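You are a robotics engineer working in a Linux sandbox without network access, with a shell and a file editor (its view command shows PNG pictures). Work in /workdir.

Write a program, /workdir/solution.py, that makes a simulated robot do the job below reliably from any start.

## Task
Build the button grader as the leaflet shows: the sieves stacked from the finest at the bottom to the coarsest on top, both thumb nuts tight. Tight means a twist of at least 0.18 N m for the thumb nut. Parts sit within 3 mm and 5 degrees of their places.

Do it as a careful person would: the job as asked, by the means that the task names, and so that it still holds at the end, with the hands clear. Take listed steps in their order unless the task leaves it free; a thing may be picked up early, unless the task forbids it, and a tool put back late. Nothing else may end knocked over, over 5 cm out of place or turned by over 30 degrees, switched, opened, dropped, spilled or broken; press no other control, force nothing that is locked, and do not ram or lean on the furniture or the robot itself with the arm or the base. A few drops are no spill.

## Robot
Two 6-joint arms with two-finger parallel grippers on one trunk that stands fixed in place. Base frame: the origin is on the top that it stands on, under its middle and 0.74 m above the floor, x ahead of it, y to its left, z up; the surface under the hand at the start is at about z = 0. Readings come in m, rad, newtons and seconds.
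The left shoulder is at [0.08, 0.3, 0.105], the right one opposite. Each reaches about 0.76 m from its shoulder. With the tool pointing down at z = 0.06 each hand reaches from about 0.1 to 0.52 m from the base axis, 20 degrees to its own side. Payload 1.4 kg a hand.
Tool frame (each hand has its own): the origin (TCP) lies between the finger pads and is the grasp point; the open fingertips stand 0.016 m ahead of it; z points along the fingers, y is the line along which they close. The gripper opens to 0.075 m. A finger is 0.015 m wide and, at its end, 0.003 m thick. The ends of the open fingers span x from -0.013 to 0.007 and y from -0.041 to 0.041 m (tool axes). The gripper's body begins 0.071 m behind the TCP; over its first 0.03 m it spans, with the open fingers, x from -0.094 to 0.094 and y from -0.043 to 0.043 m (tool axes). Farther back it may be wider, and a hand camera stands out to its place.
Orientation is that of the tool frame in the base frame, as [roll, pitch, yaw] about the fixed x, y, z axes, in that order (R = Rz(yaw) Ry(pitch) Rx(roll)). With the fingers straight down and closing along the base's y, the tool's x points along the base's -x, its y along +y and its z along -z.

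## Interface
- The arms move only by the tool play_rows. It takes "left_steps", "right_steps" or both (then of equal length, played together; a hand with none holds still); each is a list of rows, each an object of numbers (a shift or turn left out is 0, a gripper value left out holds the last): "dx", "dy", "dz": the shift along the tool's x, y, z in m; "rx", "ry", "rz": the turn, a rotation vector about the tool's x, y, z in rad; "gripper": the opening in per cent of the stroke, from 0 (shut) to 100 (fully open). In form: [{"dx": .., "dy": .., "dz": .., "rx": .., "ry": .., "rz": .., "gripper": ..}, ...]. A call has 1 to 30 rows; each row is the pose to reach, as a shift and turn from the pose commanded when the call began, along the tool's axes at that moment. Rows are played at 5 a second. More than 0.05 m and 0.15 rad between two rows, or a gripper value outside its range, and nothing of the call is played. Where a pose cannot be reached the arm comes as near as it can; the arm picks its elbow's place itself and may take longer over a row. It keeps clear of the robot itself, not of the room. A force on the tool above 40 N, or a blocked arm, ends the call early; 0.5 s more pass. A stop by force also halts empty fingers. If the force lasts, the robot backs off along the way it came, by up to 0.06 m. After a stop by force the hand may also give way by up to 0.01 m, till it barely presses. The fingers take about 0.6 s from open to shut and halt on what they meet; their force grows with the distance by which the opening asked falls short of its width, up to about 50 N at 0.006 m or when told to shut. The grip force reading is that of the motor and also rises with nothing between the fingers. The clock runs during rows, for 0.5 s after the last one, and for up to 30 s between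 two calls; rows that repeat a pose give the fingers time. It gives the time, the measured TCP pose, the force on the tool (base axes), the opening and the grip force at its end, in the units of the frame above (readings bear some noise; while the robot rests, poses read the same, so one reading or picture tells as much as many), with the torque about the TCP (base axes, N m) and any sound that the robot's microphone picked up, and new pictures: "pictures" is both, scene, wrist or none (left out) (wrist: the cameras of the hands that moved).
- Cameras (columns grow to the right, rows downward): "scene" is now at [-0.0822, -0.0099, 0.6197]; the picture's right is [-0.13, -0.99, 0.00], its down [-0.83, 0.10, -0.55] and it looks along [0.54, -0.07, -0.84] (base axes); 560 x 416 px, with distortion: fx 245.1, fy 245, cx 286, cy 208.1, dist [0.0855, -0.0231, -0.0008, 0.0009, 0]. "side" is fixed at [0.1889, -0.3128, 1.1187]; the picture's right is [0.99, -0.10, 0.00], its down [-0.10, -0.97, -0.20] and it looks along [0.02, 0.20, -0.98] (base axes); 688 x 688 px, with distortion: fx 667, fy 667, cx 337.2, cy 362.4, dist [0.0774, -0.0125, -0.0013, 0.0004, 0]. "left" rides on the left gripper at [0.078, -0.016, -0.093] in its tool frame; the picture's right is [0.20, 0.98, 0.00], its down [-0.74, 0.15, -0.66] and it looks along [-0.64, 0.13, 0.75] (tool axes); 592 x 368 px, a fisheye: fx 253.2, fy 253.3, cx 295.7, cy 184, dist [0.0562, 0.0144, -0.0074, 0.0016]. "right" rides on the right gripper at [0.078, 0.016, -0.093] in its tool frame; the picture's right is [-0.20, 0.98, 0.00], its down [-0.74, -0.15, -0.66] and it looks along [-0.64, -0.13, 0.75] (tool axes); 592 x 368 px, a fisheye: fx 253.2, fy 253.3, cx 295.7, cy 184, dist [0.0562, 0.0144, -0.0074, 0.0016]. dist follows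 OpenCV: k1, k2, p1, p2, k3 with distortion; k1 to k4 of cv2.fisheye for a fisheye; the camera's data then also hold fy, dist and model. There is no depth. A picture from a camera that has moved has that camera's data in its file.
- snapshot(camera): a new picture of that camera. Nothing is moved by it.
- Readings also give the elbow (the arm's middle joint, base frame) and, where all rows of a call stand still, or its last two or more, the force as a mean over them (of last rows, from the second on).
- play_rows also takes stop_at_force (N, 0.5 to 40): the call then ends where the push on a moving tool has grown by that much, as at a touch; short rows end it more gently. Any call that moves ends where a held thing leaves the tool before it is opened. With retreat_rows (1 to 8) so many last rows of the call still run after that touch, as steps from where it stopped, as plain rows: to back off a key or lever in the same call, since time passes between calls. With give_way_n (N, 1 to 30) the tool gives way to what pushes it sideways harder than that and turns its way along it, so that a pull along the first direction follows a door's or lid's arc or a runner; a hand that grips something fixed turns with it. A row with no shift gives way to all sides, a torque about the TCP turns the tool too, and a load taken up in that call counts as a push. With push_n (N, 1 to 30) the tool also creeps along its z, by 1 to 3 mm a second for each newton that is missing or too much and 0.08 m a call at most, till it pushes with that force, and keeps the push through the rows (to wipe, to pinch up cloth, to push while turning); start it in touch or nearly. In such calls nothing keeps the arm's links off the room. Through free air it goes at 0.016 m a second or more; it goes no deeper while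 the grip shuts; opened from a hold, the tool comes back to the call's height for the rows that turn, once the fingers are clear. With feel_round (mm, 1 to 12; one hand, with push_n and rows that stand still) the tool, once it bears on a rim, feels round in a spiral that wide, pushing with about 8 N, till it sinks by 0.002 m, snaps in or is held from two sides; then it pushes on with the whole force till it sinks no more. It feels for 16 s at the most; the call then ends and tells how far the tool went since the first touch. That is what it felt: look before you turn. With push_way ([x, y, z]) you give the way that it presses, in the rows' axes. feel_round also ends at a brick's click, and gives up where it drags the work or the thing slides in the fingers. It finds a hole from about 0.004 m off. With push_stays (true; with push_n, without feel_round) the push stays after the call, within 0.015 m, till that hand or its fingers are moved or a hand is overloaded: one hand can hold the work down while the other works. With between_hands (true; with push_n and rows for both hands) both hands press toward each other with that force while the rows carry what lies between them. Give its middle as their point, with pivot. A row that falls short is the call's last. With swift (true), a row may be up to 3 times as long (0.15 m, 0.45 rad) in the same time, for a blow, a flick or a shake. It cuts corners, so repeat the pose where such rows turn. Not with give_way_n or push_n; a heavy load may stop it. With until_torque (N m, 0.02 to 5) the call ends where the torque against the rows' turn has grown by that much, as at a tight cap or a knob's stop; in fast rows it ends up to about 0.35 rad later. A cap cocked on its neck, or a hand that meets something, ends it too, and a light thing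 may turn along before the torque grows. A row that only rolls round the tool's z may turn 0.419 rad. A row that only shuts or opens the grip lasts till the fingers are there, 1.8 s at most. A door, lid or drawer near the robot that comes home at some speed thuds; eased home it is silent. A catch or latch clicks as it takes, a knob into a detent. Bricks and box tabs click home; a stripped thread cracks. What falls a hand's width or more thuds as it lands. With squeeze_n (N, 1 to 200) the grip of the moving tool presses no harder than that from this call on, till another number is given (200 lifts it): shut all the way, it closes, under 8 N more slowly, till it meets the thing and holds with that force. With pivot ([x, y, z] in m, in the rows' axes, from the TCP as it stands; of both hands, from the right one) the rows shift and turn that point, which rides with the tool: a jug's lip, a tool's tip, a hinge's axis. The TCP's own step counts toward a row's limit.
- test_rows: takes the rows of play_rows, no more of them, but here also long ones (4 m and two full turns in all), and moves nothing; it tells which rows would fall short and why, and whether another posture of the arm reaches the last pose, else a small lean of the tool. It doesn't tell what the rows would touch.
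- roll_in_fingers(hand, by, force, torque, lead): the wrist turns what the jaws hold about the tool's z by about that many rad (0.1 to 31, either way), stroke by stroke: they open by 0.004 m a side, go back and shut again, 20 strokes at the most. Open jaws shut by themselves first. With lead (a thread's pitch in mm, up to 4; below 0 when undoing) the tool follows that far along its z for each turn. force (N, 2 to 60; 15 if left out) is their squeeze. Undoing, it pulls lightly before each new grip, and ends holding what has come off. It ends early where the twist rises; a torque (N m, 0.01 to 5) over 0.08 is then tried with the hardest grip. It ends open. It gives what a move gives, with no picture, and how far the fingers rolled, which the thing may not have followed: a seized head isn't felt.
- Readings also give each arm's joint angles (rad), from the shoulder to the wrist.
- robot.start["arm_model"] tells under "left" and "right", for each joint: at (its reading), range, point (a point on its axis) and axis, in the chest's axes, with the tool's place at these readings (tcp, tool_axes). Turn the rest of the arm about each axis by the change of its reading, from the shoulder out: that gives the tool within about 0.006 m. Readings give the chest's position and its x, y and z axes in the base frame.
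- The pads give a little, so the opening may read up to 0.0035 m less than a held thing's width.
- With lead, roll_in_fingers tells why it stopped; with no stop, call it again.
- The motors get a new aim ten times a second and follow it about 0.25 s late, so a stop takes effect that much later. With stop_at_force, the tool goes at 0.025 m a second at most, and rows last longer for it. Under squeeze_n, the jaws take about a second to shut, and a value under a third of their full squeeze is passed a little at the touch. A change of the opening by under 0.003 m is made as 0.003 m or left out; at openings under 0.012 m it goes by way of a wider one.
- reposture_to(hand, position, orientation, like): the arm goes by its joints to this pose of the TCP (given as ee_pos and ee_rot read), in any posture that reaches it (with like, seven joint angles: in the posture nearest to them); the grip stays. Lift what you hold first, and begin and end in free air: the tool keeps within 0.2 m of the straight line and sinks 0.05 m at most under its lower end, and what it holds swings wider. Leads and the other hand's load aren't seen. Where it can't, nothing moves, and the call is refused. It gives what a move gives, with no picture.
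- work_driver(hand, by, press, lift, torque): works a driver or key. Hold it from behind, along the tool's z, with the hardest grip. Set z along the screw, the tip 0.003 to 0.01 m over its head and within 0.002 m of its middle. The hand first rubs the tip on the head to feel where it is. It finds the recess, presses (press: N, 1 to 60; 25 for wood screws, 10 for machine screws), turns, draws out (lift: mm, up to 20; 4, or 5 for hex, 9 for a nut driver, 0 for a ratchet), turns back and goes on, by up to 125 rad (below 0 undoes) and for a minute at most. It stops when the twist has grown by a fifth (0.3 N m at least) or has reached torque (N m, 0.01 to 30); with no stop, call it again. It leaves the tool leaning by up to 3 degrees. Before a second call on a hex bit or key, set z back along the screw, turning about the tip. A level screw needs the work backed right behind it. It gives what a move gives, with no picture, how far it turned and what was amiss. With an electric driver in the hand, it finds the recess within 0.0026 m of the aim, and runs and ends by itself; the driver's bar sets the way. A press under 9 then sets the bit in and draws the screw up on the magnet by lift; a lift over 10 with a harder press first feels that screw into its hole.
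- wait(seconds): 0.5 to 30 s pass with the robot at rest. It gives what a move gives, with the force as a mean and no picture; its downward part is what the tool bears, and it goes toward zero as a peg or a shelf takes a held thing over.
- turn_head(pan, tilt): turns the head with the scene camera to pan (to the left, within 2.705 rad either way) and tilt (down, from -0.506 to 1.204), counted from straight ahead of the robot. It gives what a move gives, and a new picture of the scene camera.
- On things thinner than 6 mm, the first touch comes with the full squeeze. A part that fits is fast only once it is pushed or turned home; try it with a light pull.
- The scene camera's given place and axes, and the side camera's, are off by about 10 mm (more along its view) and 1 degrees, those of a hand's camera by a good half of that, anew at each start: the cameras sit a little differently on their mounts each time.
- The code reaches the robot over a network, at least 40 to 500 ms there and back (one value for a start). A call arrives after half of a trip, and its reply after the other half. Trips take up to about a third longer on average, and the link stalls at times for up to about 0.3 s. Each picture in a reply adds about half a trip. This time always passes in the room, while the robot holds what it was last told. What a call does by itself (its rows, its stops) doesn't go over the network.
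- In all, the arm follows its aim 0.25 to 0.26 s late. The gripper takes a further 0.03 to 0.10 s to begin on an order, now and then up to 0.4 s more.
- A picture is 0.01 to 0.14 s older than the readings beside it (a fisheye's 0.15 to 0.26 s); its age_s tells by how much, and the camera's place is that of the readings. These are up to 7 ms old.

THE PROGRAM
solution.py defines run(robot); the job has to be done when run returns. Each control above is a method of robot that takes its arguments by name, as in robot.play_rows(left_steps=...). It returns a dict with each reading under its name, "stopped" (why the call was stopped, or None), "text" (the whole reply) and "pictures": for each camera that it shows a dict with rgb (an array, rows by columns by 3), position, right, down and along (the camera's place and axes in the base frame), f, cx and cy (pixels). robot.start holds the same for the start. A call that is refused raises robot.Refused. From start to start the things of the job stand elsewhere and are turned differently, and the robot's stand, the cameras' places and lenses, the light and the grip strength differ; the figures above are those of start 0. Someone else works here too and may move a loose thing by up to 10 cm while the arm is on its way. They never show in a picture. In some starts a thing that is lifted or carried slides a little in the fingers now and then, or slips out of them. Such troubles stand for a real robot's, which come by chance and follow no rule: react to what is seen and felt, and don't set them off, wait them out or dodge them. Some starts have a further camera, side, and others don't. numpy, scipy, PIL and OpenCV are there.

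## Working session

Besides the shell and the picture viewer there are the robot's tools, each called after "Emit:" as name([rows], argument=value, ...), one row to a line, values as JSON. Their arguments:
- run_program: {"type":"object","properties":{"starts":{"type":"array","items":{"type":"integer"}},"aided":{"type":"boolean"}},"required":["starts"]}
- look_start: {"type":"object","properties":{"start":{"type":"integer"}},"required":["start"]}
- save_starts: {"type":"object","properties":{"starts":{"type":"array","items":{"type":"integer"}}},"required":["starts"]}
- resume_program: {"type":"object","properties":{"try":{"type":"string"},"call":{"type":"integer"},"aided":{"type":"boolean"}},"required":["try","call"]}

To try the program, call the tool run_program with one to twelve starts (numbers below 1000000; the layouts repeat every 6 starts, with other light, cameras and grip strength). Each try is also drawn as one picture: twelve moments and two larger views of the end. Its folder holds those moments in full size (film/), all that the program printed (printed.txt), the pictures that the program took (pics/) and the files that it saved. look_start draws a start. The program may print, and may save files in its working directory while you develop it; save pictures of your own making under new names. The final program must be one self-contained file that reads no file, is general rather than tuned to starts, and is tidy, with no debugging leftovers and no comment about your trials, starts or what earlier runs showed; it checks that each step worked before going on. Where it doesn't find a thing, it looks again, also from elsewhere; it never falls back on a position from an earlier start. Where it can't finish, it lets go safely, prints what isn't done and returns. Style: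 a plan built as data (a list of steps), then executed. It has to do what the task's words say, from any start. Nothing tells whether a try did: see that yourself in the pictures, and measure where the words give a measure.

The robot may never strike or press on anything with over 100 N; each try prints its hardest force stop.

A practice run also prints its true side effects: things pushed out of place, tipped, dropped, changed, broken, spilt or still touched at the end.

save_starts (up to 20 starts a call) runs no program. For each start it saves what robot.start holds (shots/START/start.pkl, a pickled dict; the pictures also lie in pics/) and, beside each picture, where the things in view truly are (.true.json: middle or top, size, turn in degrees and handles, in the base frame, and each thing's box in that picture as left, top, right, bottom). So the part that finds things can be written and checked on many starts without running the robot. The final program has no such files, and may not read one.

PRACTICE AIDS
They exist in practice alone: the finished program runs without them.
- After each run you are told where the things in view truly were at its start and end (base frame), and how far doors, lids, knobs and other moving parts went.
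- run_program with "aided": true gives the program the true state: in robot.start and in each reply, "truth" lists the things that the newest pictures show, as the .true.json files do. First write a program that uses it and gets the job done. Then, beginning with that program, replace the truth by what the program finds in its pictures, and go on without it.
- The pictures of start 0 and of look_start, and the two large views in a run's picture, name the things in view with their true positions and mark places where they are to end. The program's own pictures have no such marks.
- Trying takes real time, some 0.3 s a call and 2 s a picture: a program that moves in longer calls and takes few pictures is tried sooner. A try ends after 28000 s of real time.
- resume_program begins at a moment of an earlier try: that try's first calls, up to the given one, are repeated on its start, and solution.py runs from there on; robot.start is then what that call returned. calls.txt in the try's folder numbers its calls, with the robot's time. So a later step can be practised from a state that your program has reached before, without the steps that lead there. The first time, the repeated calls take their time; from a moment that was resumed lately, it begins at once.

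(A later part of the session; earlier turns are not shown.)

```bash
cd /workdir && cat src/g_work.py
```

```text
# ---------------------------------------------------------------- the work

PAD = np.array([-0.5, 0.0, 12.0]) * MM
HOVER = 60 * MM
PITCH = 1.25 * MM
TIGHT = 0.26


class Hold:
    """How a kind of part is gripped: where, how wide open, how hard, and what the opening then reads; in mm and N."""

    def __init__(self, height, opening, width, squeeze=200, rim=0.0, along=(0,)):
        self.opening, self.width, self.squeeze = opening * MM, np.array(width) * MM, squeeze
        self.spots = [np.array([x, y, height]) * MM for x in along for y in {rim, -rim}]
        self.centred = not rim
        self.slide = spread(1.0, 1.0, 1.0, 0.0) if rim else np.array([MM, 0.2 * MM, MM, 0.2 * DEG, DEG, 0.1 * DEG])

    def grips(self):
        return [(tilt, tool_pose(spot, 0.0, tilt) @ pose(-PAD)) for spot in self.spots for tilt in np.arange(15, 51, 5) * DEG]

    def fits(self, opening):
        return self.width[0] < opening < self.width[1]


HOLDS = {PAN: Hold(15, 24, (1.5, 9), rim=48.5), LID: Hold(18, 46, (19, 28)), BAR: Hold(8.5, 50, (23, 31), along=(0, -20, -40)),
         WASHER: Hold(7.5, 44, (17, 26), squeeze=8), NUT: Hold(9.5, 52, (27, 35)),
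         **{shape: Hold(19, 24, (1.5, 9), rim=48.5) for shape in SIEVES.values()}}


class Seat:
    """Where a part belongs on the base and how it goes in; in mm and degrees.

    It slides in by depth. Its edge that leads lies so far from its middle; it leans toward that edge.
    A part that is screwed on is first turned by sweep."""

    def __init__(self, height, depth, edge=0.0, lean=0.0, sweep=0.0, x=0.0):
        self.local = flat(x * MM, 0.0, height * MM)
        self.depth, self.edge, self.lean, self.sweep = depth, edge * MM, lean * DEG, sweep * DEG

    def at(self, yaw, height=0.0, way=np.zeros(3)):
        """The part with its leading edge, which lies the given way, at a height in mm."""
        edge, lean = self.edge * way, turn(self.lean * np.cross(UP, way))
        return self.local @ pose(edge + height * MM * UP, lean) @ flat(*-edge, yaw)

    def stages(self, yaw, way):
        return [self.at(yaw, self.depth + 25, way), self.at(yaw - self.sweep / 2, self.depth / 2, way), self.at(yaw - self.sweep)]


class Worker:
    def __init__(self, robot):
        self.robot, self.body = robot, Body(robot)
        self.arms = self.body.arms
        self.scene = Scene(self.arms)
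        self.space = Space(self.scene)
        self.things, self.base = self.scene.things, self.scene.base
        self.body.on_move = self.scene.moved
        self.homes = {}
        self.failures = 0

    # ---- moving

    def other(self, arm):
        return self.arms[HANDS[1 - HANDS.index(arm.name)]]

    def go(self, arm, target, opening=None):
        goal, room = arm.reach(target)
        if room < -2 * DEG:
            raise Trouble(f"the {arm.name} hand cannot reach that far")
        path = self.space.route(arm, goal, max(arm.opening, opening or 0.0))
        self.body.follow(arm, path, 0.7 if arm.held else 1.0, opening)
        if self.body.stopped:
            raise Trouble(f"the {arm.name} arm was stopped: {self.body.stopped}")

    def park(self, arm):
        if np.abs(arm.joints - arm.rest).max() > 5 * DEG:
            self.go(arm, arm.chain.forward(arm.rest))

    def rise(self, arm, by):
        """Lift the hand; where the wrist is at its limit, the fingers lean more as they go."""
        targets = np.array([raised(arm.tool, by) @ pose(rotation=turn((0, -lean * DEG, 0))) for lean in range(0, 31, 3)])
        self.body.line(arm, targets[np.argmax(np.minimum(arm.reach(targets, near=True)[1], 1 * DEG))])

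    def vantage(self, arm, point, distance, across=None, tilts=(-10, 0, 10, 20, 30, 40)):
        """A tool pose from which the hand's camera has a point in the open part of its picture, or None.

        If a heading is given, the view runs across it as far as it can."""
        natural = np.arctan2(*(point[:2] - arm.chain.foot)[::-1])
        sight = arm.mount[:3, 3] + distance * np.array([-np.sin(24 * DEG), 0, np.cos(24 * DEG)])
        tilt, turned = np.array(list(itertools.product(tilts, range(-75, 76, 15)))).T * DEG
        poses = [tool_pose(point, natural + a, b) @ pose(-sight) for a, b in zip(turned, tilt)]
        merit = self.space.merit(arm, poses, FULL_OPENING)
        liking = merit - 0.8 * np.abs(tilt - tilt[0]) - (0.6 * np.abs(turned) if across is None else np.abs(np.cos(natural + turned - across)))
        best = np.argmax(np.where(merit > 1.4, liking, -np.inf))
        return poses[best] if merit[best] > 1.4 else None

    # ---- looking

    def snap(self, name):
        return self.body.take(self.robot.snapshot(camera=name))["pictures"][name]

    def look(self, *names, things=None, search=False):
        """Update the things, or everything, from new pictures; gives each thing's best score."""
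        self.body.take(self.robot.wait(seconds=0.5))
        self.scene.drift()
        scores = {}
        for name in names:
            view = self.scene.view(name, self.snap(name))
            if search:
                self.scene.balance(view)
            for thing, score in (self.scene.observe(view, things) if things else self.scene.inspect(view, search)).items():
                scores[thing] = max(score, scores.get(thing, 0.0))
        return scores

    def calibrate(self, name):
        arm = self.arms[name]
        self.body.line(arm, tool_pose(np.r_[arm.chain.foot + (0.3, 0), 0.3], 0.0, 45 * DEG), 1.0)
        for heading in (0.0, -0.3, 0.3, 0.6):
            self.go(arm, tool_pose(np.r_[arm.chain.foot + (0.34, 0), 0.36], heading * arm.side, 85 * DEG))
            supports = []
            for opening in (FULL_OPENING, 0.04):
                self.body.grip(arm, opening)
                self.body.take(self.robot.wait(seconds=0.5))
                supports.append(self.scene.calibrate(name, self.snap(name)))
            self.note("fingers", *supports)
            if min(supports) > 0.8:
                return
        raise Trouble(f"the {name} camera does not show its fingers clearly")

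    def tour(self):
        """Visit places all over the table with the hand cameras, and yield after each look."""
        for reach, bearings, distance in ((0.3, (-50, 0, 45), 0.26), (0.17, (-60, 30), 0.22), (0.42, (-35, 0, 30), 0.22),
                                          (0.28, (-80, -25, 20, 75), 0.2)):
            for bearing, arm in itertools.product(bearings, self.arms.values()):
                if bearing < -30 and self.other(arm).tool[1, 3] * arm.side > -0.25:
                    self.park(self.other(arm))
                a = bearing * arm.side * DEG
                target = self.vantage(arm, np.r_[arm.chain.foot + reach * np.array([np.cos(a), np.sin(a)]), 0.0], distance)
                if target is not None and not arm.held:
                    self.go(arm, target, FULL_OPENING)
                    self.look(arm.name, search=True)
                    yield

    def survey(self):
        self.body.take(self.robot.turn_head(pan=0.0, tilt=1.0))
        self.look("scene", search=True)
        if not self.base.known:
            raise Trouble("the base is not in view")
        for count, _ in enumerate(self.tour()):
            if count >= 5 and all(thing.known for thing in self.things.values()):
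                break
        self.scene.sort_pairs()

    def find(self, thing):
        if not thing.known:
            self.look("scene", search=True)
        if not thing.known and not any(thing.known for _ in self.tour()):
            raise Trouble(f"the {thing.name} is nowhere to be seen")

    def watch(self, arm, *names):
        """Look at the held part, which may have slid in the fingers, and at what is built; gives their scores."""
        thing = arm.held
        for doubt in (0.5, 3.0, 8.0):
            if not HOLDS[thing.shape].fits(arm.opening):
                break
            thing.loosen(doubt * HOLDS[thing.shape].slide)
            scores = self.look(arm.name, *names, things=self.scene.built())
            if scores.get(thing, 0.0) > FOUND:
                return scores
        raise Trouble(f"the {thing.name} is no longer seen in the fingers")

    def witness(self, arm, point):
        """Bring the other hand's camera to see a point of the base from the side; gives the cameras that then help."""
        helper = self.other(arm)
        for distance in (0.2, 0.24, 0.29):
            target = self.vantage(helper, apply(self.base.pose, point), distance, heading_of(arm.tool), (45, 35, 55, 25, 65))
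            if target is not None:
                self.go(helper, target, FULL_OPENING)
                self.look(helper.name, things=[thing for thing in self.scene.built() if thing is not arm.held])
                arm.held.loosen(2.0 * HOLDS[arm.held.shape].slide)
                return [helper.name]
        return ["scene"]

    # ---- taking

    def best_turn(self, arm, thing, poses_at, outmost):
        """The merit and the best turn of a part's axes, given the tool poses needed for each turn."""
        yaws = np.arange(0, 2 * np.pi, thing.shape.period or 15 * DEG)
        poses = np.array([poses_at(yaw) for yaw in yaws])
        T = poses[:, poses.shape[1] // 2]
        turned = wrap(heading_of(T) - np.arctan2(*(T[:, :2, 3] - arm.chain.foot).T[::-1]))
        merit, some = np.full(len(yaws), -9.0), np.abs(turned) < 110 * DEG
        found = self.space.merit(arm, poses[some].reshape(-1, 4, 4), HOLDS[thing.shape].opening, thing, True, outmost)
        found = found.reshape(some.sum(), poses.shape[1]).min(1)
        merit[some] = np.where(found > 0, found - 0.15 * np.abs(turned[some]), -9.0)
        merit += 0.05 * self.failures * self.space.random.normal(size=len(yaws))
        return merit.max(), yaws[merit.argmax()]

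    def choose(self, thing, seat):
        """The best arm and grip, and the turns of the part's axes where it is taken and where it is put."""
        best, lying, base, way = (0.0, None), thing.pose, self.base.pose, self.inward(seat)
        outmost = max(LEAFLET_SIDE, apply(lying, thing.shape.corners)[:, 0].max() + 0.01)
        for arm in self.arms.values():
            for tilt, grip in HOLDS[thing.shape].grips():
                take, first = self.best_turn(arm, thing, lambda yaw: [
                    raised(lying @ flat(0, 0, 0, yaw) @ grip, lift) for lift in (0.0, HOVER)], outmost)
                put, last = self.best_turn(arm, thing, lambda yaw: [
                    base @ stage @ grip for stage in seat.stages(yaw, way)], outmost)
                worth = take + 1.5 * put - 0.5 * abs(tilt - 27 * DEG) - 4 * abs(grip[0, 3]) + 2 * arm.side * lying[1, 3]
                best = max(best, (worth, (arm, grip, first, last)), key=lambda b: b[0])
        if best[1] is None:
            raise Trouble(f"no hand can bring the {thing.name} to its place")
        self.note("chose", best[0], best[1][0].name, lean_of(best[1][1]) / DEG, twist_of(pose(best[1][1][:3, 3])))
        return best[1]

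    def confirm(self, arm, thing):
        """See that a part still lies where the hand is bound for."""
        before = thing.pose
        thing.loosen(spread(1.0, 0, 0, 0.5 * bool(thing.shape.period)))
        if self.look(arm.name).get(thing, 0.0) < FOUND:
            self.scene.lose(thing)
        if not thing.known or norm(thing.pose[:3, 3] - before[:3, 3]) > 0.02:
            raise Trouble(f"the {thing.name} is no longer where it was")

    def pick(self, thing, seat):
        """Take a part; gives the arm, and the turn at which the part is to be put."""
        hold = HOLDS[thing.shape]
        self.find(self.base)
        self.find(thing)
        arm, grip, yaw, final = self.choose(thing, seat)
        thing.hang_on(thing.parent, yaw)
        self.park(self.other(arm))
        self.go(arm, raised(thing.pose @ grip, HOVER), hold.opening)
        self.confirm(arm, thing)
        self.body.line(arm, raised(thing.pose @ grip, thing.shape.height - apply(grip, PAD)[2] + 14 * MM))
        self.confirm(arm, thing)
        self.body.line(arm, thing.pose @ grip)
        self.confirm(arm, thing)
        self.body.settle(arm, thing.pose @ grip, spread(1.0, 1.0, 1.2, 1.5), point=PAD)
        self.body.grip(arm, 0.0, hold.squeeze)
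        if not hold.fits(arm.opening):
            self.body.grip(arm, hold.opening)
            raise Trouble(f"the fingers missed the {thing.name}")
        if thing.parent is Ground:
            self.homes[thing] = flat(*thing.pose[:2, 3], 0.0, yaw_of(thing.pose))
        arm.held = thing
        thing.hang_on(self.scene.hands[arm.name])
        thing.loosen(spread(2.0, 0.7, 2.0, 1.5) if hold.centred else spread(4.0, 2.0, 2.5, 0.0))
        if hold.centred:
            square = inverse(grip)[:3, :3]
            lean = turn_of(square.T @ thing.local[:3, :3])[1]
            thing.expect(pose(thing.local[:3, 3] * (1, 0, 1), square @ turn((0, lean, 0))), np.array([1, 0.4 * MM, 1, 0.5 * DEG, 1, 0.3 * DEG]))
        self.rise(arm, HOVER)
        self.watch(arm)
        return arm, final

    # ---- placing

    def astray(self, seat):
        """How far the part that a seat rests on lies from the base's axis."""
        lower = [thing.local[:3, 3] for thing in self.scene.known()
                 if thing.parent is self.base and thing.local[2, 3] < seat.local[2, 3] - 12 * MM]
        return max(lower, key=lambda p: p[2], default=np.zeros(3)) * (1, 1, 0)

    def inward(self, seat):
        """The way in which a part's play in its seat takes it toward the base's axis."""
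        return unit((0, 0.2 * MM, 0) - self.astray(seat))

    def line_up(self, arm, goal, point, within, *names):
        """Look and nudge by turns, till the held part rests at its goal; the point of it counts most."""
        for rounds in range(12):
            self.watch(arm, *names)
            target, spot = goal() @ inverse(arm.held.local), apply(arm.held.local, point)
            miss = arm.miss(target, spot)[0]
            self.note("hover", miss)
            if close(miss, within * max(1.0, 0.4 + rounds / 8)):
                return
            if close(miss, 2 * within + spread(2.0, 2.0, 0.0, 1.0)):
                self.body.settle(arm, target, 0.8 * within, 2, spot)
            else:
                self.carry(arm, goal())
        raise Trouble(f"the {arm.held.name} cannot be lined up with its place")

    def fetch(self, arm, place):
        """Bring the held part by a clear way to a place over the base, and see that the base still stands under it."""
        for _ in range(3):
            self.go(arm, self.base.pose @ place @ inverse(arm.held.local))
            before = self.base.pose
            if not any(score > FOUND for thing, score in self.watch(arm).items() if thing is not arm.held):
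                self.base.loosen(spread(1.0, 0.0, 0.0, 0.5))
                if self.look("scene", things=[self.base]).get(self.base, 1.0) < 0.3:
                    self.scene.lose(self.base)
                    self.find(self.base)
            if norm(self.base.pose[:3, 3] - before[:3, 3]) < 0.015:
                return
        raise Trouble("the base does not stay in its place")

    def carry(self, arm, goal, speed=0.3, **options):
        """Move the held part straight to a pose."""
        self.body.line(arm, goal @ inverse(arm.held.local), speed, **options)

    def sink(self, arm, depth):
        self.body.follow(arm, [arm.joints - depth * arm.arc()[0]], 0.1, free=False)

    def height_in(self, thing, seat):
        return (inverse(self.base.pose @ seat.local) @ thing.pose)[2, 3]

    def let_go(self, arm, opening):
        thing = arm.held
        self.body.grip(arm, opening)
        arm.held = None
        thing.hang_on(self.base)

    def sits(self, thing, place, *names):
        """See whether a part that has been let go lies level and low in its place."""
        place = place @ flat(0, 0, 0, yaw_of(thing.local))
        thing.put(self.base, place, spread(2.5, 2.5, 2.5, 1.0 * bool(thing.shape.period)))
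        self.base.loosen(spread(0.7, 0.0, 0.0, 0.3))
        score = self.look(*names, things=self.scene.built()).get(thing, 0.0)
        off = thing.local[:3, 3] - place[:3, 3]
        proud = off[2] + min(thing.shape.radius, 0.05) * lean_of(thing.local)
        self.note("sits", off / MM, lean_of(thing.local) / DEG, proud / MM, score)
        if score < FOUND:
            self.scene.lose(thing)
            raise Trouble(f"the {thing.name} is not seen in its place")
        if proud > 2.5 * MM or norm(off[:2]) > (2.6 + self.failures) * MM:
            return False
        thing.expect(shifted(place, off * (1, 1, 0)), spread(5.0, 0.1, 0.1, 5.0))
        return True

    def leave(self, arm, seat, *names):
        """Let go of a part in its seat, see that it sits there, and lift the hand clear."""
        thing = arm.held
        self.let_go(arm, min(arm.opening + 8 * MM, HOLDS[thing.shape].opening))
        seated = self.sits(thing, seat.local, arm.name, *names)
        self.body.grip(arm, HOLDS[thing.shape].opening - 4 * MM)
        self.rise(arm, 30 * MM)
        if not seated:
            raise Trouble(f"the {thing.name} does not sit right")

    def nest(self, arm, yaw, seat):
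        """Set the held part in low edge first, draw it against the wall there, and let the far edge drop in."""
        way, play = self.inward(seat), 1.6 * MM * bool(seat.lean)
        edge = turn((0, 0, -yaw)) @ (seat.edge * way)

        def goal(height, drawn):
            return self.base.pose @ shifted(seat.at(yaw, height, way), self.astray(seat) + drawn * way)

        self.fetch(arm, seat.at(yaw, seat.depth + 25, way))
        self.carry(arm, goal(seat.depth + 4, -play))
        self.line_up(arm, lambda: goal(seat.depth + 4, -play), edge, spread(1.2, 2.0, 1.5, 4.0))
        self.sink(arm, self.height_in(arm.held, seat) - seat.edge * np.sin(seat.lean) - 1 * MM)
        self.note("down", miss_of(arm.held.pose, goal(1.0, -play), edge))
        drawn = goal(0.5, max(play, -self.astray(seat) @ way))
        self.body.settle(arm, drawn @ inverse(arm.held.local), spread(0.8, 1.5, 2.0, 4.0), 5, apply(arm.held.local, edge), False)
        self.note("drawn", miss_of(arm.held.pose, drawn, edge))
        self.leave(arm, seat)

    def slip_on(self, arm, yaw, seat):
        """Line the held part's holes up with the studs, try them, and slide it down."""
        thing, holes = arm.held, np.outer((-1, 1), (POST_X * MM * (arm.held.shape is BAR), 0, 0))
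        within = spread(0.8, 2.0, 0.8, 0.4) * (1, 1, 1, 3, 1, 1) if thing.shape is BAR else spread(0.8, 2.0, 2.5, 6.0)

        def goal():
            return shifted(self.base.pose @ shifted(seat.at(yaw, seat.depth), aside), 4 * MM * arm.arc()[1])

        def entered(depth):
            """Sink so many mm below the studs' tips, and see how far the holes have followed."""
            self.sink(arm, self.height_in(thing, seat) - (seat.depth - depth) * MM)
            self.watch(arm, *cameras)
            highest = apply(inverse(self.base.pose @ seat.local) @ thing.pose, holes)[:, 2].max()
            self.note("tried", depth, highest / MM - seat.depth, np.round(arm.lag / DEG, 1).tolist())
            return seat.depth - highest / MM

        self.fetch(arm, seat.at(yaw, seat.depth + 25))
        cameras = self.witness(arm, seat.at(yaw, seat.depth)[:3, 3])
        for aside in np.vstack([np.zeros((2, 3)), circle(0.9 * MM, 0.0, 5)[[0, 2, 4, 1, 3]]]):
            self.carry(arm, goal())
            self.line_up(arm, goal, np.zeros(3), within, *cameras)
            if entered(6.0) > 0.5 and entered(11.0) > 4.0:
                self.carry(arm, self.base.pose @ seat.at(yaw, -1.0), 0.12, free=False, stop_at_force=25)
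                return self.leave(arm, seat, *cameras)
            self.sink(arm, self.height_in(thing, seat) - (seat.depth + 5) * MM)
        raise Trouble(f"the {thing.name} does not go over its stud")

    def start_nut(self, arm, yaw, seat):
        """Press the held nut on its stud and turn it till the thread has caught."""
        nut = arm.held

        def goal():
            return shifted(self.base.pose @ seat.at(yaw, seat.depth + 3), 4 * MM * arm.arc()[1])

        self.fetch(arm, seat.at(yaw, seat.depth + 25))
        for _ in range(4):
            cameras = self.witness(arm, seat.at(yaw, seat.depth)[:3, 3])
            self.carry(arm, goal())
            self.line_up(arm, goal, np.zeros(3), spread(1.0, 2.2, 2.5, 8.0), *cameras)
            self.park(self.other(arm))
            self.sink(arm, self.height_in(nut, seat) - (seat.depth + 1) * MM)
            self.twirl(arm, nut, seat.sweep, 0.6, press=4 * MM)
            self.watch(arm)
            off = miss_of(nut.pose, self.base.pose @ seat.at(yaw, seat.depth))
            self.note("started", -off, lean_of(nut.pose) / DEG)
            if -off[2] < 1.5 * MM and norm(off[:2]) < 3 * MM:
                self.let_go(arm, HOLDS[NUT].opening)
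                if not self.sits(nut, seat.at(0.0, seat.depth), arm.name):
                    raise Trouble(f"the {nut.name} does not sit on its thread")
                return self.rise(arm, 25 * MM)
            self.twirl(arm, nut, -seat.sweep, 0.8)
            self.rise(arm, 8 * MM)
        raise Trouble(f"the {nut.name} does not catch its thread")

    # ---- screwing

    def twirl(self, arm, nut, angle, speed, press=0.0):
        """Turn the tool clockwise about a nut's axis."""
        start = raised(arm.tool, -press)
        angles = np.linspace(0, -angle, int(2 + abs(angle) / 0.1))
        self.body.trace(arm, [about(nut.pose[:3, 3], a) @ start for a in angles], speed, free=False)

    def widest_stroke(self, nut, seat):
        """The arm, its grip, and the first and last heading of the widest clear turn about a nut in its seat."""
        best, hold, spot = (0.0, None), HOLDS[NUT], (self.base.pose @ seat.local)[:3, 3]
        for arm in self.arms.values():
            headings = np.arctan2(*(spot[:2] - arm.chain.foot)[::-1]) + np.arange(65, -66, -5) * DEG
            for tilt, grip in hold.grips():
                poses = [raised(flat(*spot, heading) @ grip, lift) for heading in headings for lift in (0.0, seat.depth * MM)]
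                clear = self.space.merit(arm, poses, hold.opening, nut, True).reshape(-1, 2).min(1) > 1.3
                for first, last in np.flatnonzero(np.diff(np.r_[0, clear, 0])).reshape(-1, 2):
                    worth = headings[first] - headings[last - 1] - 1.2 * abs(tilt - 30 * DEG) - norm(spot[:2] - arm.chain.foot)
                    above = raised(flat(*spot, (headings[first] + headings[last - 1]) / 2) @ grip, (seat.depth + 25) * MM)
                    if arm.reach(above)[1] > 2 * DEG:
                        best = max(best, (worth + 0.6, (arm, grip, headings[first], headings[last - 1])), key=lambda b: b[0])
        if best[1] is None:
            raise Trouble(f"no hand can turn the {nut.name}")
        self.note("stroke", best[1][0].name, 180 - lean_of(best[1][1]) / DEG, best[1][2] / DEG, best[1][3] / DEG)
        return best[1]

    def swing(self, arm, nut, grip, heading):
        """Turn the open hand round a nut to a heading."""
        now = heading + wrap(heading_of(arm.tool) - heading)
        headings = np.linspace(now, heading, int(2 + abs(heading - now) / 0.1))
        self.body.trace(arm, [flat(*nut.pose[:3, 3], h) @ grip for h in headings], 1.4)

    def stroke(self, arm, nut, seat, grip, first, last, squeeze=None):
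        """Turn a nut by one stroke, or without a squeeze the open hand alone; gives the torque read at its end."""
        hold = HOLDS[NUT]
        self.swing(arm, nut, grip, first)
        self.track(arm, nut, seat)
        self.body.settle(arm, flat(*nut.pose[:3, 3], first) @ grip, spread(1.3, 1.8, 2.5, 5.0), 3, PAD)
        if squeeze:
            self.body.grip(arm, 0.0, squeeze)
            if not hold.fits(arm.opening):
                self.body.grip(arm, hold.opening)
                raise Trouble(f"the fingers missed the {nut.name}")
        self.twirl(arm, nut, first - last, 1.2)
        torque = (arm.torque + np.cross(arm.tool[:3, 3] - nut.pose[:3, 3], arm.force))[2]
        self.note("turned", squeeze, torque, arm.torque * 100, arm.force, self.height_in(nut, seat) / MM, wrap(heading_of(arm.tool) - last) / DEG)
        self.body.grip(arm, hold.opening)
        return torque

    def tighten(self, name, seat):
        """Turn a nut down till it twice withstands the torque at its seat; the fingers slip before they can harm it."""
        nut = self.things[name]
        arm, grip, first, last = self.widest_stroke(nut, seat)
        self.park(self.other(arm))
        self.go(arm, flat(*raised(nut.pose, 22 * MM)[:3, 3], (first + last) / 2) @ grip, HOLDS[NUT].opening)
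        self.track(arm, nut, seat)
        self.body.line(arm, flat(*nut.pose[:3, 3], (first + last) / 2) @ grip)
        friction, descent = [self.stroke(arm, nut, seat, grip, first, last)], PITCH * (first - last) / (2 * np.pi)
        squeeze, proofs, firm = 25, 0, False
        for _ in range(int(1.3 * (self.height_in(nut, seat) + 2 * MM) / descent) + 8):
            reading = self.stroke(arm, nut, seat, grip, min(first, last + 30 * DEG) if firm else first, last, squeeze)
            torque, low = reading - np.median(friction), self.height_in(nut, seat) < 2.5 * MM
            firm = low and torque > TIGHT / 2.5
            if not low:
                friction.append(reading)
            if not firm:
                nut.nominal = raised(nut.nominal, -descent)
            elif torque > TIGHT and squeeze > 30:
                proofs += 1
            else:
                squeeze = min(max(squeeze + 4, 33), 50)
            if proofs == 2:
                break
        self.swing(arm, nut, grip, (first + last) / 2)
        self.rise(arm, 28 * MM)
        if proofs < 2:
            raise Trouble(f"the {nut.name} does not come tight at its seat")

    def track(self, arm, nut, seat):
        """See how far down its stud a nut is."""
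        nut.loosen(spread(0.3, 0.3, 0.3, 0.0))
        nut.expect(seat.at(yaw_of(nut.local)), spread(0.3, 100.0, 0.3, 5.0))
        self.base.loosen(spread(0.8, 0.0, 0.0, 0.6))
        for _ in range(2):
            if self.look(arm.name, things=self.scene.built()).get(nut, 0.0) > FOUND:
                return
            nut.loosen(spread(2.0, 2.0, 0.0, 0.0))
        raise Trouble(f"the {nut.name} is not seen on its stud")

    def install(self, name, seat, method):
        method(self, *self.pick(self.things[name], seat), seat)

    # ---- when something has gone wrong

    def put_back(self, arm):
        """Set the held part down where it was taken from the table."""
        thing, hold = arm.held, HOLDS[arm.held.shape]
        grip = inverse(thing.local)
        upright = tool_pose(grip[:3, 3], heading_of(grip), np.clip(np.pi - lean_of(grip), 15 * DEG, 50 * DEG))
        sunk = apply(upright @ thing.local, thing.shape.corners)[:, 2].min()

        def spot(yaw, lift):
            return raised(self.homes[thing] @ flat(0, 0, 0, yaw) @ upright, lift - sunk)

        yaw = self.best_turn(arm, thing, lambda yaw: [spot(yaw, 0.0), spot(yaw, HOVER)], Space.WALL_X)[1]
        self.park(self.other(arm))
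        self.go(arm, spot(yaw, HOVER))
        self.body.line(arm, spot(yaw, -1.5 * MM), 0.3, free=False)
        self.body.grip(arm, hold.opening)
        arm.held = None
        thing.put(Ground, flat(*thing.pose[:2, 3], 0.0, yaw_of(thing.pose)), spread(4.0, 0.1, 0.1, 3.0 * bool(thing.shape.period)))
        self.rise(arm, HOVER)

    def recover(self):
        """Get both hands empty and clear."""
        for arm in self.arms.values():
            if arm.held and not HOLDS[arm.held.shape].fits(arm.opening):
                self.scene.lose(arm.held)
                arm.held = None
            if self.space.gauge(arm, arm.joints[None], arm.opening)[0][0] < Space.MARGIN / 2:
                self.rise(arm, 40 * MM)
            if arm.held:
                self.put_back(arm)

    def retire(self):
        self.recover()
        for arm in self.arms.values():
            self.park(arm)

    def note(self, *what):
        pass
```

```bash
cd /workdir && cat src/a_geom.py src/b_arm.py
```

```text
import itertools

import cv2
import numpy as np
from scipy.spatial.distance import cdist
from scipy.spatial.transform import Rotation

MM = 1e-3
DEG = np.pi / 180
HANDS = ("left", "right")
UP = np.array([0.0, 0.0, 1.0])


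class Trouble(Exception):
    """A step did not work."""


# ---------------------------------------------------------------- geometry

def pose(position=(0, 0, 0), rotation=None):
    T = np.eye(4)
    T[:3, 3] = position
    if rotation is not None:
        T[:3, :3] = rotation
    return T


def turn(vector):
    return cv2.Rodrigues(np.array(vector, float))[0]


def turn_of(R):
    return Rotation.from_matrix(R).as_rotvec()


def twist(x):
    return pose(x[:3], turn(x[3:6]))


def twist_of(T):
    return np.r_[T[:3, 3], turn_of(T[:3, :3])]


def inverse(T):
    return pose(-T[:3, :3].T @ T[:3, 3], T[:3, :3].T)


def adjoint(T):
    R = T[:3, :3]
    return np.block([[R, np.cross(T[:3, 3], R.T).T], [np.zeros((3, 3)), R]])


def apply(T, points):
    return np.asarray(points) @ T[:3, :3].T + T[:3, 3]


def shifted(T, by):
    return pose(by) @ T


def raised(T, by):
    return shifted(T, by * UP)


def flat(x, y, z=0.0, yaw=0.0):
    return pose((x, y, z), turn((0, 0, yaw)))


def yaw_of(T):
    return np.arctan2(T[1, 0] - T[0, 1], T[0, 0] + T[1, 1])


def heading_of(T):
    """The way in which tool poses point, from the line along which their fingers close."""
    return np.arctan2(-T[..., 0, 1], T[..., 1, 1])


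def lean_of(T):
    return np.arccos(np.clip(T[2, 2], -1, 1))


def wrap(angle, period=2 * np.pi):
    return (angle + period / 2) % period - period / 2


def norm(v):
    return np.sqrt((np.asarray(v) ** 2).sum(-1))


def unit(v):
    return v / (norm(v)[..., None] + 1e-12)


def nearest_rotation(M):
    u, _, vt = np.linalg.svd(M)
    return u @ vt


def tool_pose(position, yaw, tilt):
    """Fingers down and leaning by tilt toward the heading yaw; they close along a level line."""
    return pose(position, turn((0, 0, yaw)) @ turn((0, -tilt, 0)) @ np.diag([-1.0, 1.0, -1.0]))


def circle(radius, z, count, phase=0.0):
    a = phase + np.arange(count) * 2 * np.pi / count
    return np.stack([radius * np.cos(a), radius * np.sin(a), np.full(count, z)], 1)


def between(a, b, count):
    return np.linspace(np.asarray(a, float), np.asarray(b, float), count)



def spread(shift, lift, lean, yaw):
    """Deviations or tolerances of a pose, from mm and degrees."""
    return np.array([shift * MM, shift * MM, lift * MM, lean * DEG, lean * DEG, yaw * DEG])


def miss_of(T, target, point=(0, 0, 0)):
    """The shift of a point of a pose, and the turn, that lead to a target."""
    return np.r_[apply(target, point) - apply(T, point), turn_of(target[:3, :3] @ T[:3, :3].T)]


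def close(miss, within):
    share = np.abs(miss) / within
    return max(norm(share[:2]), share[2], norm(share[3:5]), share[5]) < 1


def straight(start, target):
    x = twist_of(inverse(start) @ target)
    return [start @ twist(x * t) for t in np.linspace(0, 1, int(2 + norm(x[:3]) / 0.015 + norm(x[3:]) / 0.1))[1:]]


def about(point, yaw):
    """A turn about the upright line through a point."""
    return flat(*point[:2], 0.0, yaw) @ flat(-point[0], -point[1])


# ---------------------------------------------------------------- the arms

JOINTS = [0, 1, 3, 4, 5, 6]
FRICTION_LAG = np.array([0.4, 0.85, 0.95, 1.3, 1.05, 0.7]) * DEG
BACKLASH = np.array([0.17, 0.0, 0.0, 0.0, 0.0, 0.0]) * DEG
SCATTER = np.array([0.2, 0.2, 0.45, 0.1, 0.1, 0.1]) * DEG
FULL_OPENING = 0.075


class Chain:
    """Kinematics of one arm, for many postures at once."""

    def __init__(self, model, chest):
        self.home = np.array(model["at"])[JOINTS]
        self.low, self.high = np.array(model["range"])[JOINTS].T
        self.points = apply(chest, np.array(model["point"])[JOINTS])
        self.axes = unit(np.array(model["axis"])[JOINTS] @ chest[:3, :3].T)
        self.tool = chest @ pose(model["tcp"], nearest_rotation(np.array(model["tool_axes"]).T))
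        self.cross = np.array([np.cross(np.eye(3), a) for a in self.axes])
        self.foot = self.points[0, :2]

    def links(self, q):
        q = np.atleast_2d(q) - self.home
        frames, T = [], np.eye(4)
        for j, K in enumerate(self.cross):
            R = np.eye(3) + np.sin(q[:, j, None, None]) * K + (1 - np.cos(q[:, j, None, None])) * (K @ K)
            step = np.zeros((len(q), 4, 4))
            step[:, :3, :3], step[:, :3, 3], step[:, 3, 3] = R, self.points[j] - R @ self.points[j], 1
            T = T @ step
            frames.append(T)
        return np.stack(frames, 1)

    def forward(self, q):
        T = self.links(q)[:, 5] @ self.tool
        return T[0] if np.ndim(q) == 1 else T

    def jacobian(self, q):
        """Tool poses, and the TCP's shift and turn (base axes) per joint."""
        L = self.links(q)
        T = L[:, 5] @ self.tool
        axes = np.einsum("njab,jb->nja", L[:, :, :3, :3], self.axes)
        points = np.einsum("njab,jb->nja", L[:, :, :3, :3], self.points) + L[:, :, :3, 3]
        return T, np.concatenate([np.cross(axes, T[:, None, :3, 3] - points), axes], 2).transpose(0, 2, 1)

    def seed(self, T):
        away = T[:, :2, 3] - self.foot
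        heading = np.arctan2(away[:, 1], away[:, 0])
        q = np.tile([0.0, 0.2, 1.5, 1.1, np.pi / 2, 0.0], (len(T), 1))
        q[:, 0] = heading * np.sign(self.axes[0, 2])
        roll = wrap(heading_of(T) - heading)
        q[:, 5] = np.clip(roll * np.sign(self.axes[5, 2]), -2.0, 2.0)
        return q

    def solve(self, targets, seed=None):
        """Joint angles for tool poses, and how far inside the joints' ranges each lies (below 0: out of reach)."""
        T = np.reshape(targets, (-1, 4, 4))
        q = self.seed(T) if seed is None else np.tile(seed, (len(T), 1))
        weight = np.r_[1, 1, 1, 0.25, 0.25, 0.25]
        for _ in range(25):
            F, J = self.jacobian(q)
            error = np.hstack([T[:, :3, 3] - F[:, :3, 3], turn_of(T[:, :3, :3] @ F[:, :3, :3].transpose(0, 2, 1))])
            error, J = error * weight, J * weight[:, None]
            if np.abs(error).max() < 1e-6:
                break
            Jt = J.transpose(0, 2, 1)
            step = np.linalg.solve(Jt @ J + 1e-5 * np.eye(6), Jt @ error[..., None])[..., 0]
            q = np.clip(q + step / np.maximum(1, np.abs(step).max(1, keepdims=True) / 0.4), self.low - 0.3, self.high + 0.3)
        room = np.where(norm(error) < 2e-4, np.minimum(q - self.low, self.high - q).min(1), -1.0)
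        return (q[0], room[0]) if np.ndim(targets) == 2 else (q, room)


class Arm:
    """One arm: its readings, its calibration, and rows that make up for the joints' friction."""

    def __init__(self, name, start):
        self.name = name
        self.side = 1 if name == "left" else -1
        self.chain = Chain(start["arm_model"][name], pose(start["chest position"], np.array(start["chest axes"]).T))
        self.offset = np.zeros(6)
        self.play = np.zeros(6)
        self.slack = np.zeros(6)
        self.lag = np.zeros(6)
        self.way = np.zeros(6)
        self.vigour = np.ones((2, 6))
        along, right = unit(np.array([-0.643, 0.133 * self.side, 0.754])), np.array([0.203 * self.side, 0.979, 0.0])
        self.mount = pose((0.0775, -0.016 * self.side, -0.0935),
                          nearest_rotation(np.column_stack([right, np.cross(along, right), along])))
        self.rest = self.chain.solve(tool_pose(np.r_[self.chain.foot + (0.2, 0.15 * self.side), 0.24], 0.6 * self.side, 30 * DEG))[0]
        self.held = None
        self.motors = None
        self.read(start)

    def read(self, reply):
        name = self.name
        T = pose(reply[name + "_ee_pos"], Rotation.from_euler("xyz", reply[name + "_ee_rot"]).as_matrix())
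        self.motors = self.chain.solve(T, np.array(reply[name + "_joint angles"])[JOINTS])[0]
        self.opening = reply[name + "_opening"]
        self.force = np.array(reply[name + "_wrist_force"])
        self.torque = np.array(reply[name + "_torque"])

    @property
    def error(self):
        return self.offset + self.play + self.slack

    @property
    def joints(self):
        return self.motors + self.error

    @property
    def tool(self):
        return self.chain.forward(self.joints)

    def reach(self, targets, near=False):
        """True joint angles for tool poses, and the room that the motors have left there."""
        q, room = self.chain.solve(targets, self.joints if near else None)
        motors = q - self.error
        return q, np.where(room > -1, np.minimum(motors - self.chain.low, self.chain.high - motors).min(-1), -1.0)

    def arc(self):
        """The shoulder or the elbow, whichever lowers the tool more steeply: its turn and the tool's shift for each metre up."""
        J = self.chain.jacobian(self.joints)[1][0]
        joint = min((1, 2), key=lambda j: norm(J[:2, j]) / abs(J[2, j]) + 0.1 * j)
        return np.eye(6)[joint] / J[2, joint], J[:3, joint] / J[2, joint]

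    def miss(self, target, point):
        """The way from a point of the tool to its target, and each joint's effect on that point.

        Height is counted along the arc, on which the tool sinks most truly, and lean about the held part's axes."""
        T, J = (a[0] for a in self.chain.jacobian(self.joints))
        J[:3] += np.cross(J[3:].T, T[:3, :3] @ point).T
        axes = np.eye(6)
        axes[:2, 2] = -self.arc()[1][:2]
        if self.held:
            axes[3:, 3:] = turn((0, 0, -yaw_of(self.held.pose)))
        return axes @ miss_of(T, target, point), axes @ J

    def aims(self, path):
        """Motor aims that lead each joint along the path by its backlash and its friction lag."""
        aims, lag, slack, last = [], self.lag, self.slack, self.joints
        for q in path:
            way = np.where(np.abs(q - last) > 0.06 * DEG, np.sign(q - last), 0)
            lag = np.where(way == 0, lag, way * np.maximum(FRICTION_LAG, way * lag))
            slack = np.where(way == 0, slack, -way * BACKLASH)
            last = np.where(way == 0, last, q)
            aims.append(np.clip(last - self.offset - self.play - slack + lag, self.chain.low + 0.002, self.chain.high - 0.002))
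        return np.array(aims)

    def arrive(self, path):
        """Note the way in which each joint has last run on a path through free air."""
        for q in path:
            self.way = np.where(np.abs(path[-1] - q) > 1.5 * DEG, np.sign(path[-1] - q), self.way)
        self.slack = np.where(self.way == 0, self.slack, -self.way * BACKLASH)
        self.vigour = np.where(self.way == 0, self.vigour, 0.6 * self.vigour + 0.4)

    def recentre(self):
        """At rest after such a path each joint trails by its friction; any more is sag, which is discounted bit by bit."""
        excess = np.abs(self.way) * self.lag - self.way * FRICTION_LAG
        self.lag = self.lag - excess + 0.8 * np.clip(excess, -0.9 * DEG, 0.9 * DEG)

    def rows(self, aims, opening):
        start = inverse(self.chain.forward(self.motors + self.lag))
        rows = [dict(zip(("dx", "dy", "dz", "rx", "ry", "rz"), map(float, twist_of(start @ T))))
                for T in self.chain.forward(aims)]
        return rows if opening is None else [dict(row, gripper=float(100 * opening / FULL_OPENING)) for row in rows]

    def spans(self, path):
        """The length of each leg of a joint path, in rows at full speed."""
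        T = self.chain.forward(np.asarray(path))
        angles = norm(turn_of(T[1:, :3, :3] @ T[:-1, :3, :3].transpose(0, 2, 1)))
        return np.max([norm(np.diff(T[:, :3, 3], axis=0)) / 0.032, angles / 0.095,
                       np.abs(np.diff(path, axis=0)).max(1) / 0.12], axis=0)

    def timed(self, path, speed=1.0):
        """A joint path cut into rows, eased in and out."""
        path = np.vstack([self.joints, path])
        fine = np.vstack([between(a, b, 9)[:-1] for a, b in zip(path, path[1:])] + [path[-1]])
        length = np.r_[0, np.cumsum(self.spans(fine) + 1e-9)] / speed
        count = int(np.ceil(length[-1] + min(2.0, 2 * length[-1])))
        pace = np.minimum(1.0, (1 + np.minimum(np.arange(count), np.arange(count)[::-1])) / 3)
        at = np.cumsum(pace) / pace.sum() * length[-1]
        return np.stack([np.interp(at, length, fine[:, j]) for j in range(6)], 1)


class Body:
    """The robot: plays joint paths and keeps the readings."""

    def __init__(self, robot):
        self.robot = robot
        self.arms = {name: Arm(name, robot.start) for name in HANDS}
        self.on_move = None
        self.stopped = None

    def take(self, reply, aims=None):
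        self.stopped = reply.get("stopped") or next((reply[key] for key in reply if "out of reach" in key), None)
        for name, arm in self.arms.items():
            if name + "_ee_pos" not in reply:
                continue
            before, aim = arm.motors, arm.motors + arm.lag
            arm.read(reply)
            travel, driven = np.abs(arm.motors - before), aims is not None and name in aims
            if driven:
                aim = aims[name][-1]
                travel = np.maximum(travel, np.ptp(aims[name], axis=0) - 3 * FRICTION_LAG)
            arm.lag = np.zeros(6) if driven and self.stopped else aim - arm.motors
            arm.slack = np.clip(arm.slack + before - arm.motors, -BACKLASH, BACKLASH)
            if not driven:
                arm.recentre()
            arm.way = np.zeros(6)
            if self.on_move:
                self.on_move(arm, travel)
        return reply

    def send(self, arm, rows, aims, **options):
        self.take(self.robot.play_rows(**{arm.name + "_steps": rows}, **options), {arm.name: aims})

    def play(self, arm, aims, opening=None, **options):
        """Play motor aims in as many calls as they need."""
        aims = np.vstack([arm.motors + arm.lag, aims])
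        aims = np.vstack([between(a, b, int(2 + span / 1.45))[1:] for a, b, span in zip(aims, aims[1:], arm.spans(aims))])
        for part in np.array_split(aims, -(-len(aims) // 30)):
            self.send(arm, arm.rows(part, opening), part, **options)
            if self.stopped:
                break

    def follow(self, arm, path, speed=1.0, opening=None, free=True, **options):
        steps = np.vstack([arm.joints, arm.timed(path, speed)])
        self.play(arm, arm.aims(steps[1:]), opening, **options)
        if free and not self.stopped:
            arm.arrive(steps)

    def grip(self, arm, opening, squeeze=200):
        """Unload all joints, then work the fingers."""
        aims = between(arm.motors + arm.lag, arm.motors, 4)[[1, 2, 3, 3, 3, 3]]
        self.send(arm, arm.rows(aims[:4], None) + arm.rows(aims[4:], opening), aims, squeeze_n=squeeze)

    def trace(self, arm, poses, speed=0.5, **options):
        """Move the tool through poses that lie close together."""
        path, room = arm.reach(np.array(poses), near=True)
        if room.min() < -2 * DEG:
            raise Trouble(f"the {arm.name} hand cannot reach that far")
        self.follow(arm, path, speed, **options)

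    def line(self, arm, target, speed=0.5, **options):
        self.trace(arm, straight(arm.tool, target), speed, **options)

    def nudge(self, arm, target, point, within, vigour):
        """Jog the few joints that best cancel a small miss past their friction, and leave all joints unloaded."""
        miss, J = arm.miss(target, point)
        miss, J, best = miss / within, J / within[:, None], (np.inf, np.zeros(6))
        least = np.minimum(arm.chain.low + FRICTION_LAG - arm.motors, 0)
        most = np.maximum(arm.chain.high - FRICTION_LAG - arm.motors, 0)
        for count in range(1, 7):
            for some in map(list, itertools.combinations(range(6), count)):
                step, doubt = np.zeros(6), (J[:, some] ** 2).sum(0)
                step[some] = np.linalg.solve(J[:, some].T @ J[:, some] + np.diag(0.03 * doubt), J[:, some].T @ miss)
                step = np.clip(step, least, most)
                cost = ((J @ step - miss) ** 2).sum() + 0.5 * doubt @ (SCATTER[some] ** 2 + 0.06 * step[some] ** 2)
                best = min(best, (cost, step), key=lambda b: b[0])
        way, start = np.sign(best[1]), arm.motors
        step = best[1] + np.abs(way) * (arm.slack + way * BACKLASH)
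        size, used = np.abs(step) / FRICTION_LAG, np.array([way < 0, way > 0])
        jog = size + (vigour * used).sum(0) * np.interp(size, (0, 0.16, 0.7, 2.0), (1.4, 1.85, 1.85, 1.5))
        moves = way * FRICTION_LAG * np.array([0 * size, jog, size + np.clip(size - 1, 0, 1), size])
        self.play(arm, np.clip(start + moves, arm.chain.low, arm.chain.high))
        moved = (arm.motors - start) * way / FRICTION_LAG
        return vigour + used * (0.3 * np.clip(size - moved, -1.0, 0.6) + 0.12 * (moved < 0.25 * size))

    def settle(self, arm, target, within, tries=5, point=(0, 0, 0), free=True):
        """Nudge until a point of the tool rests at its target; in free air, learn how hard each joint needs to be jogged."""
        point, vigour = np.array(point, float), arm.vigour
        for _ in range(tries):
            if close(arm.miss(target, point)[0], within):
                return
            vigour = np.clip(self.nudge(arm, target, point, within, vigour), 0.6, 2.4 if free else np.maximum(arm.vigour, 1.6))
            if free:
                arm.vigour = vigour
```

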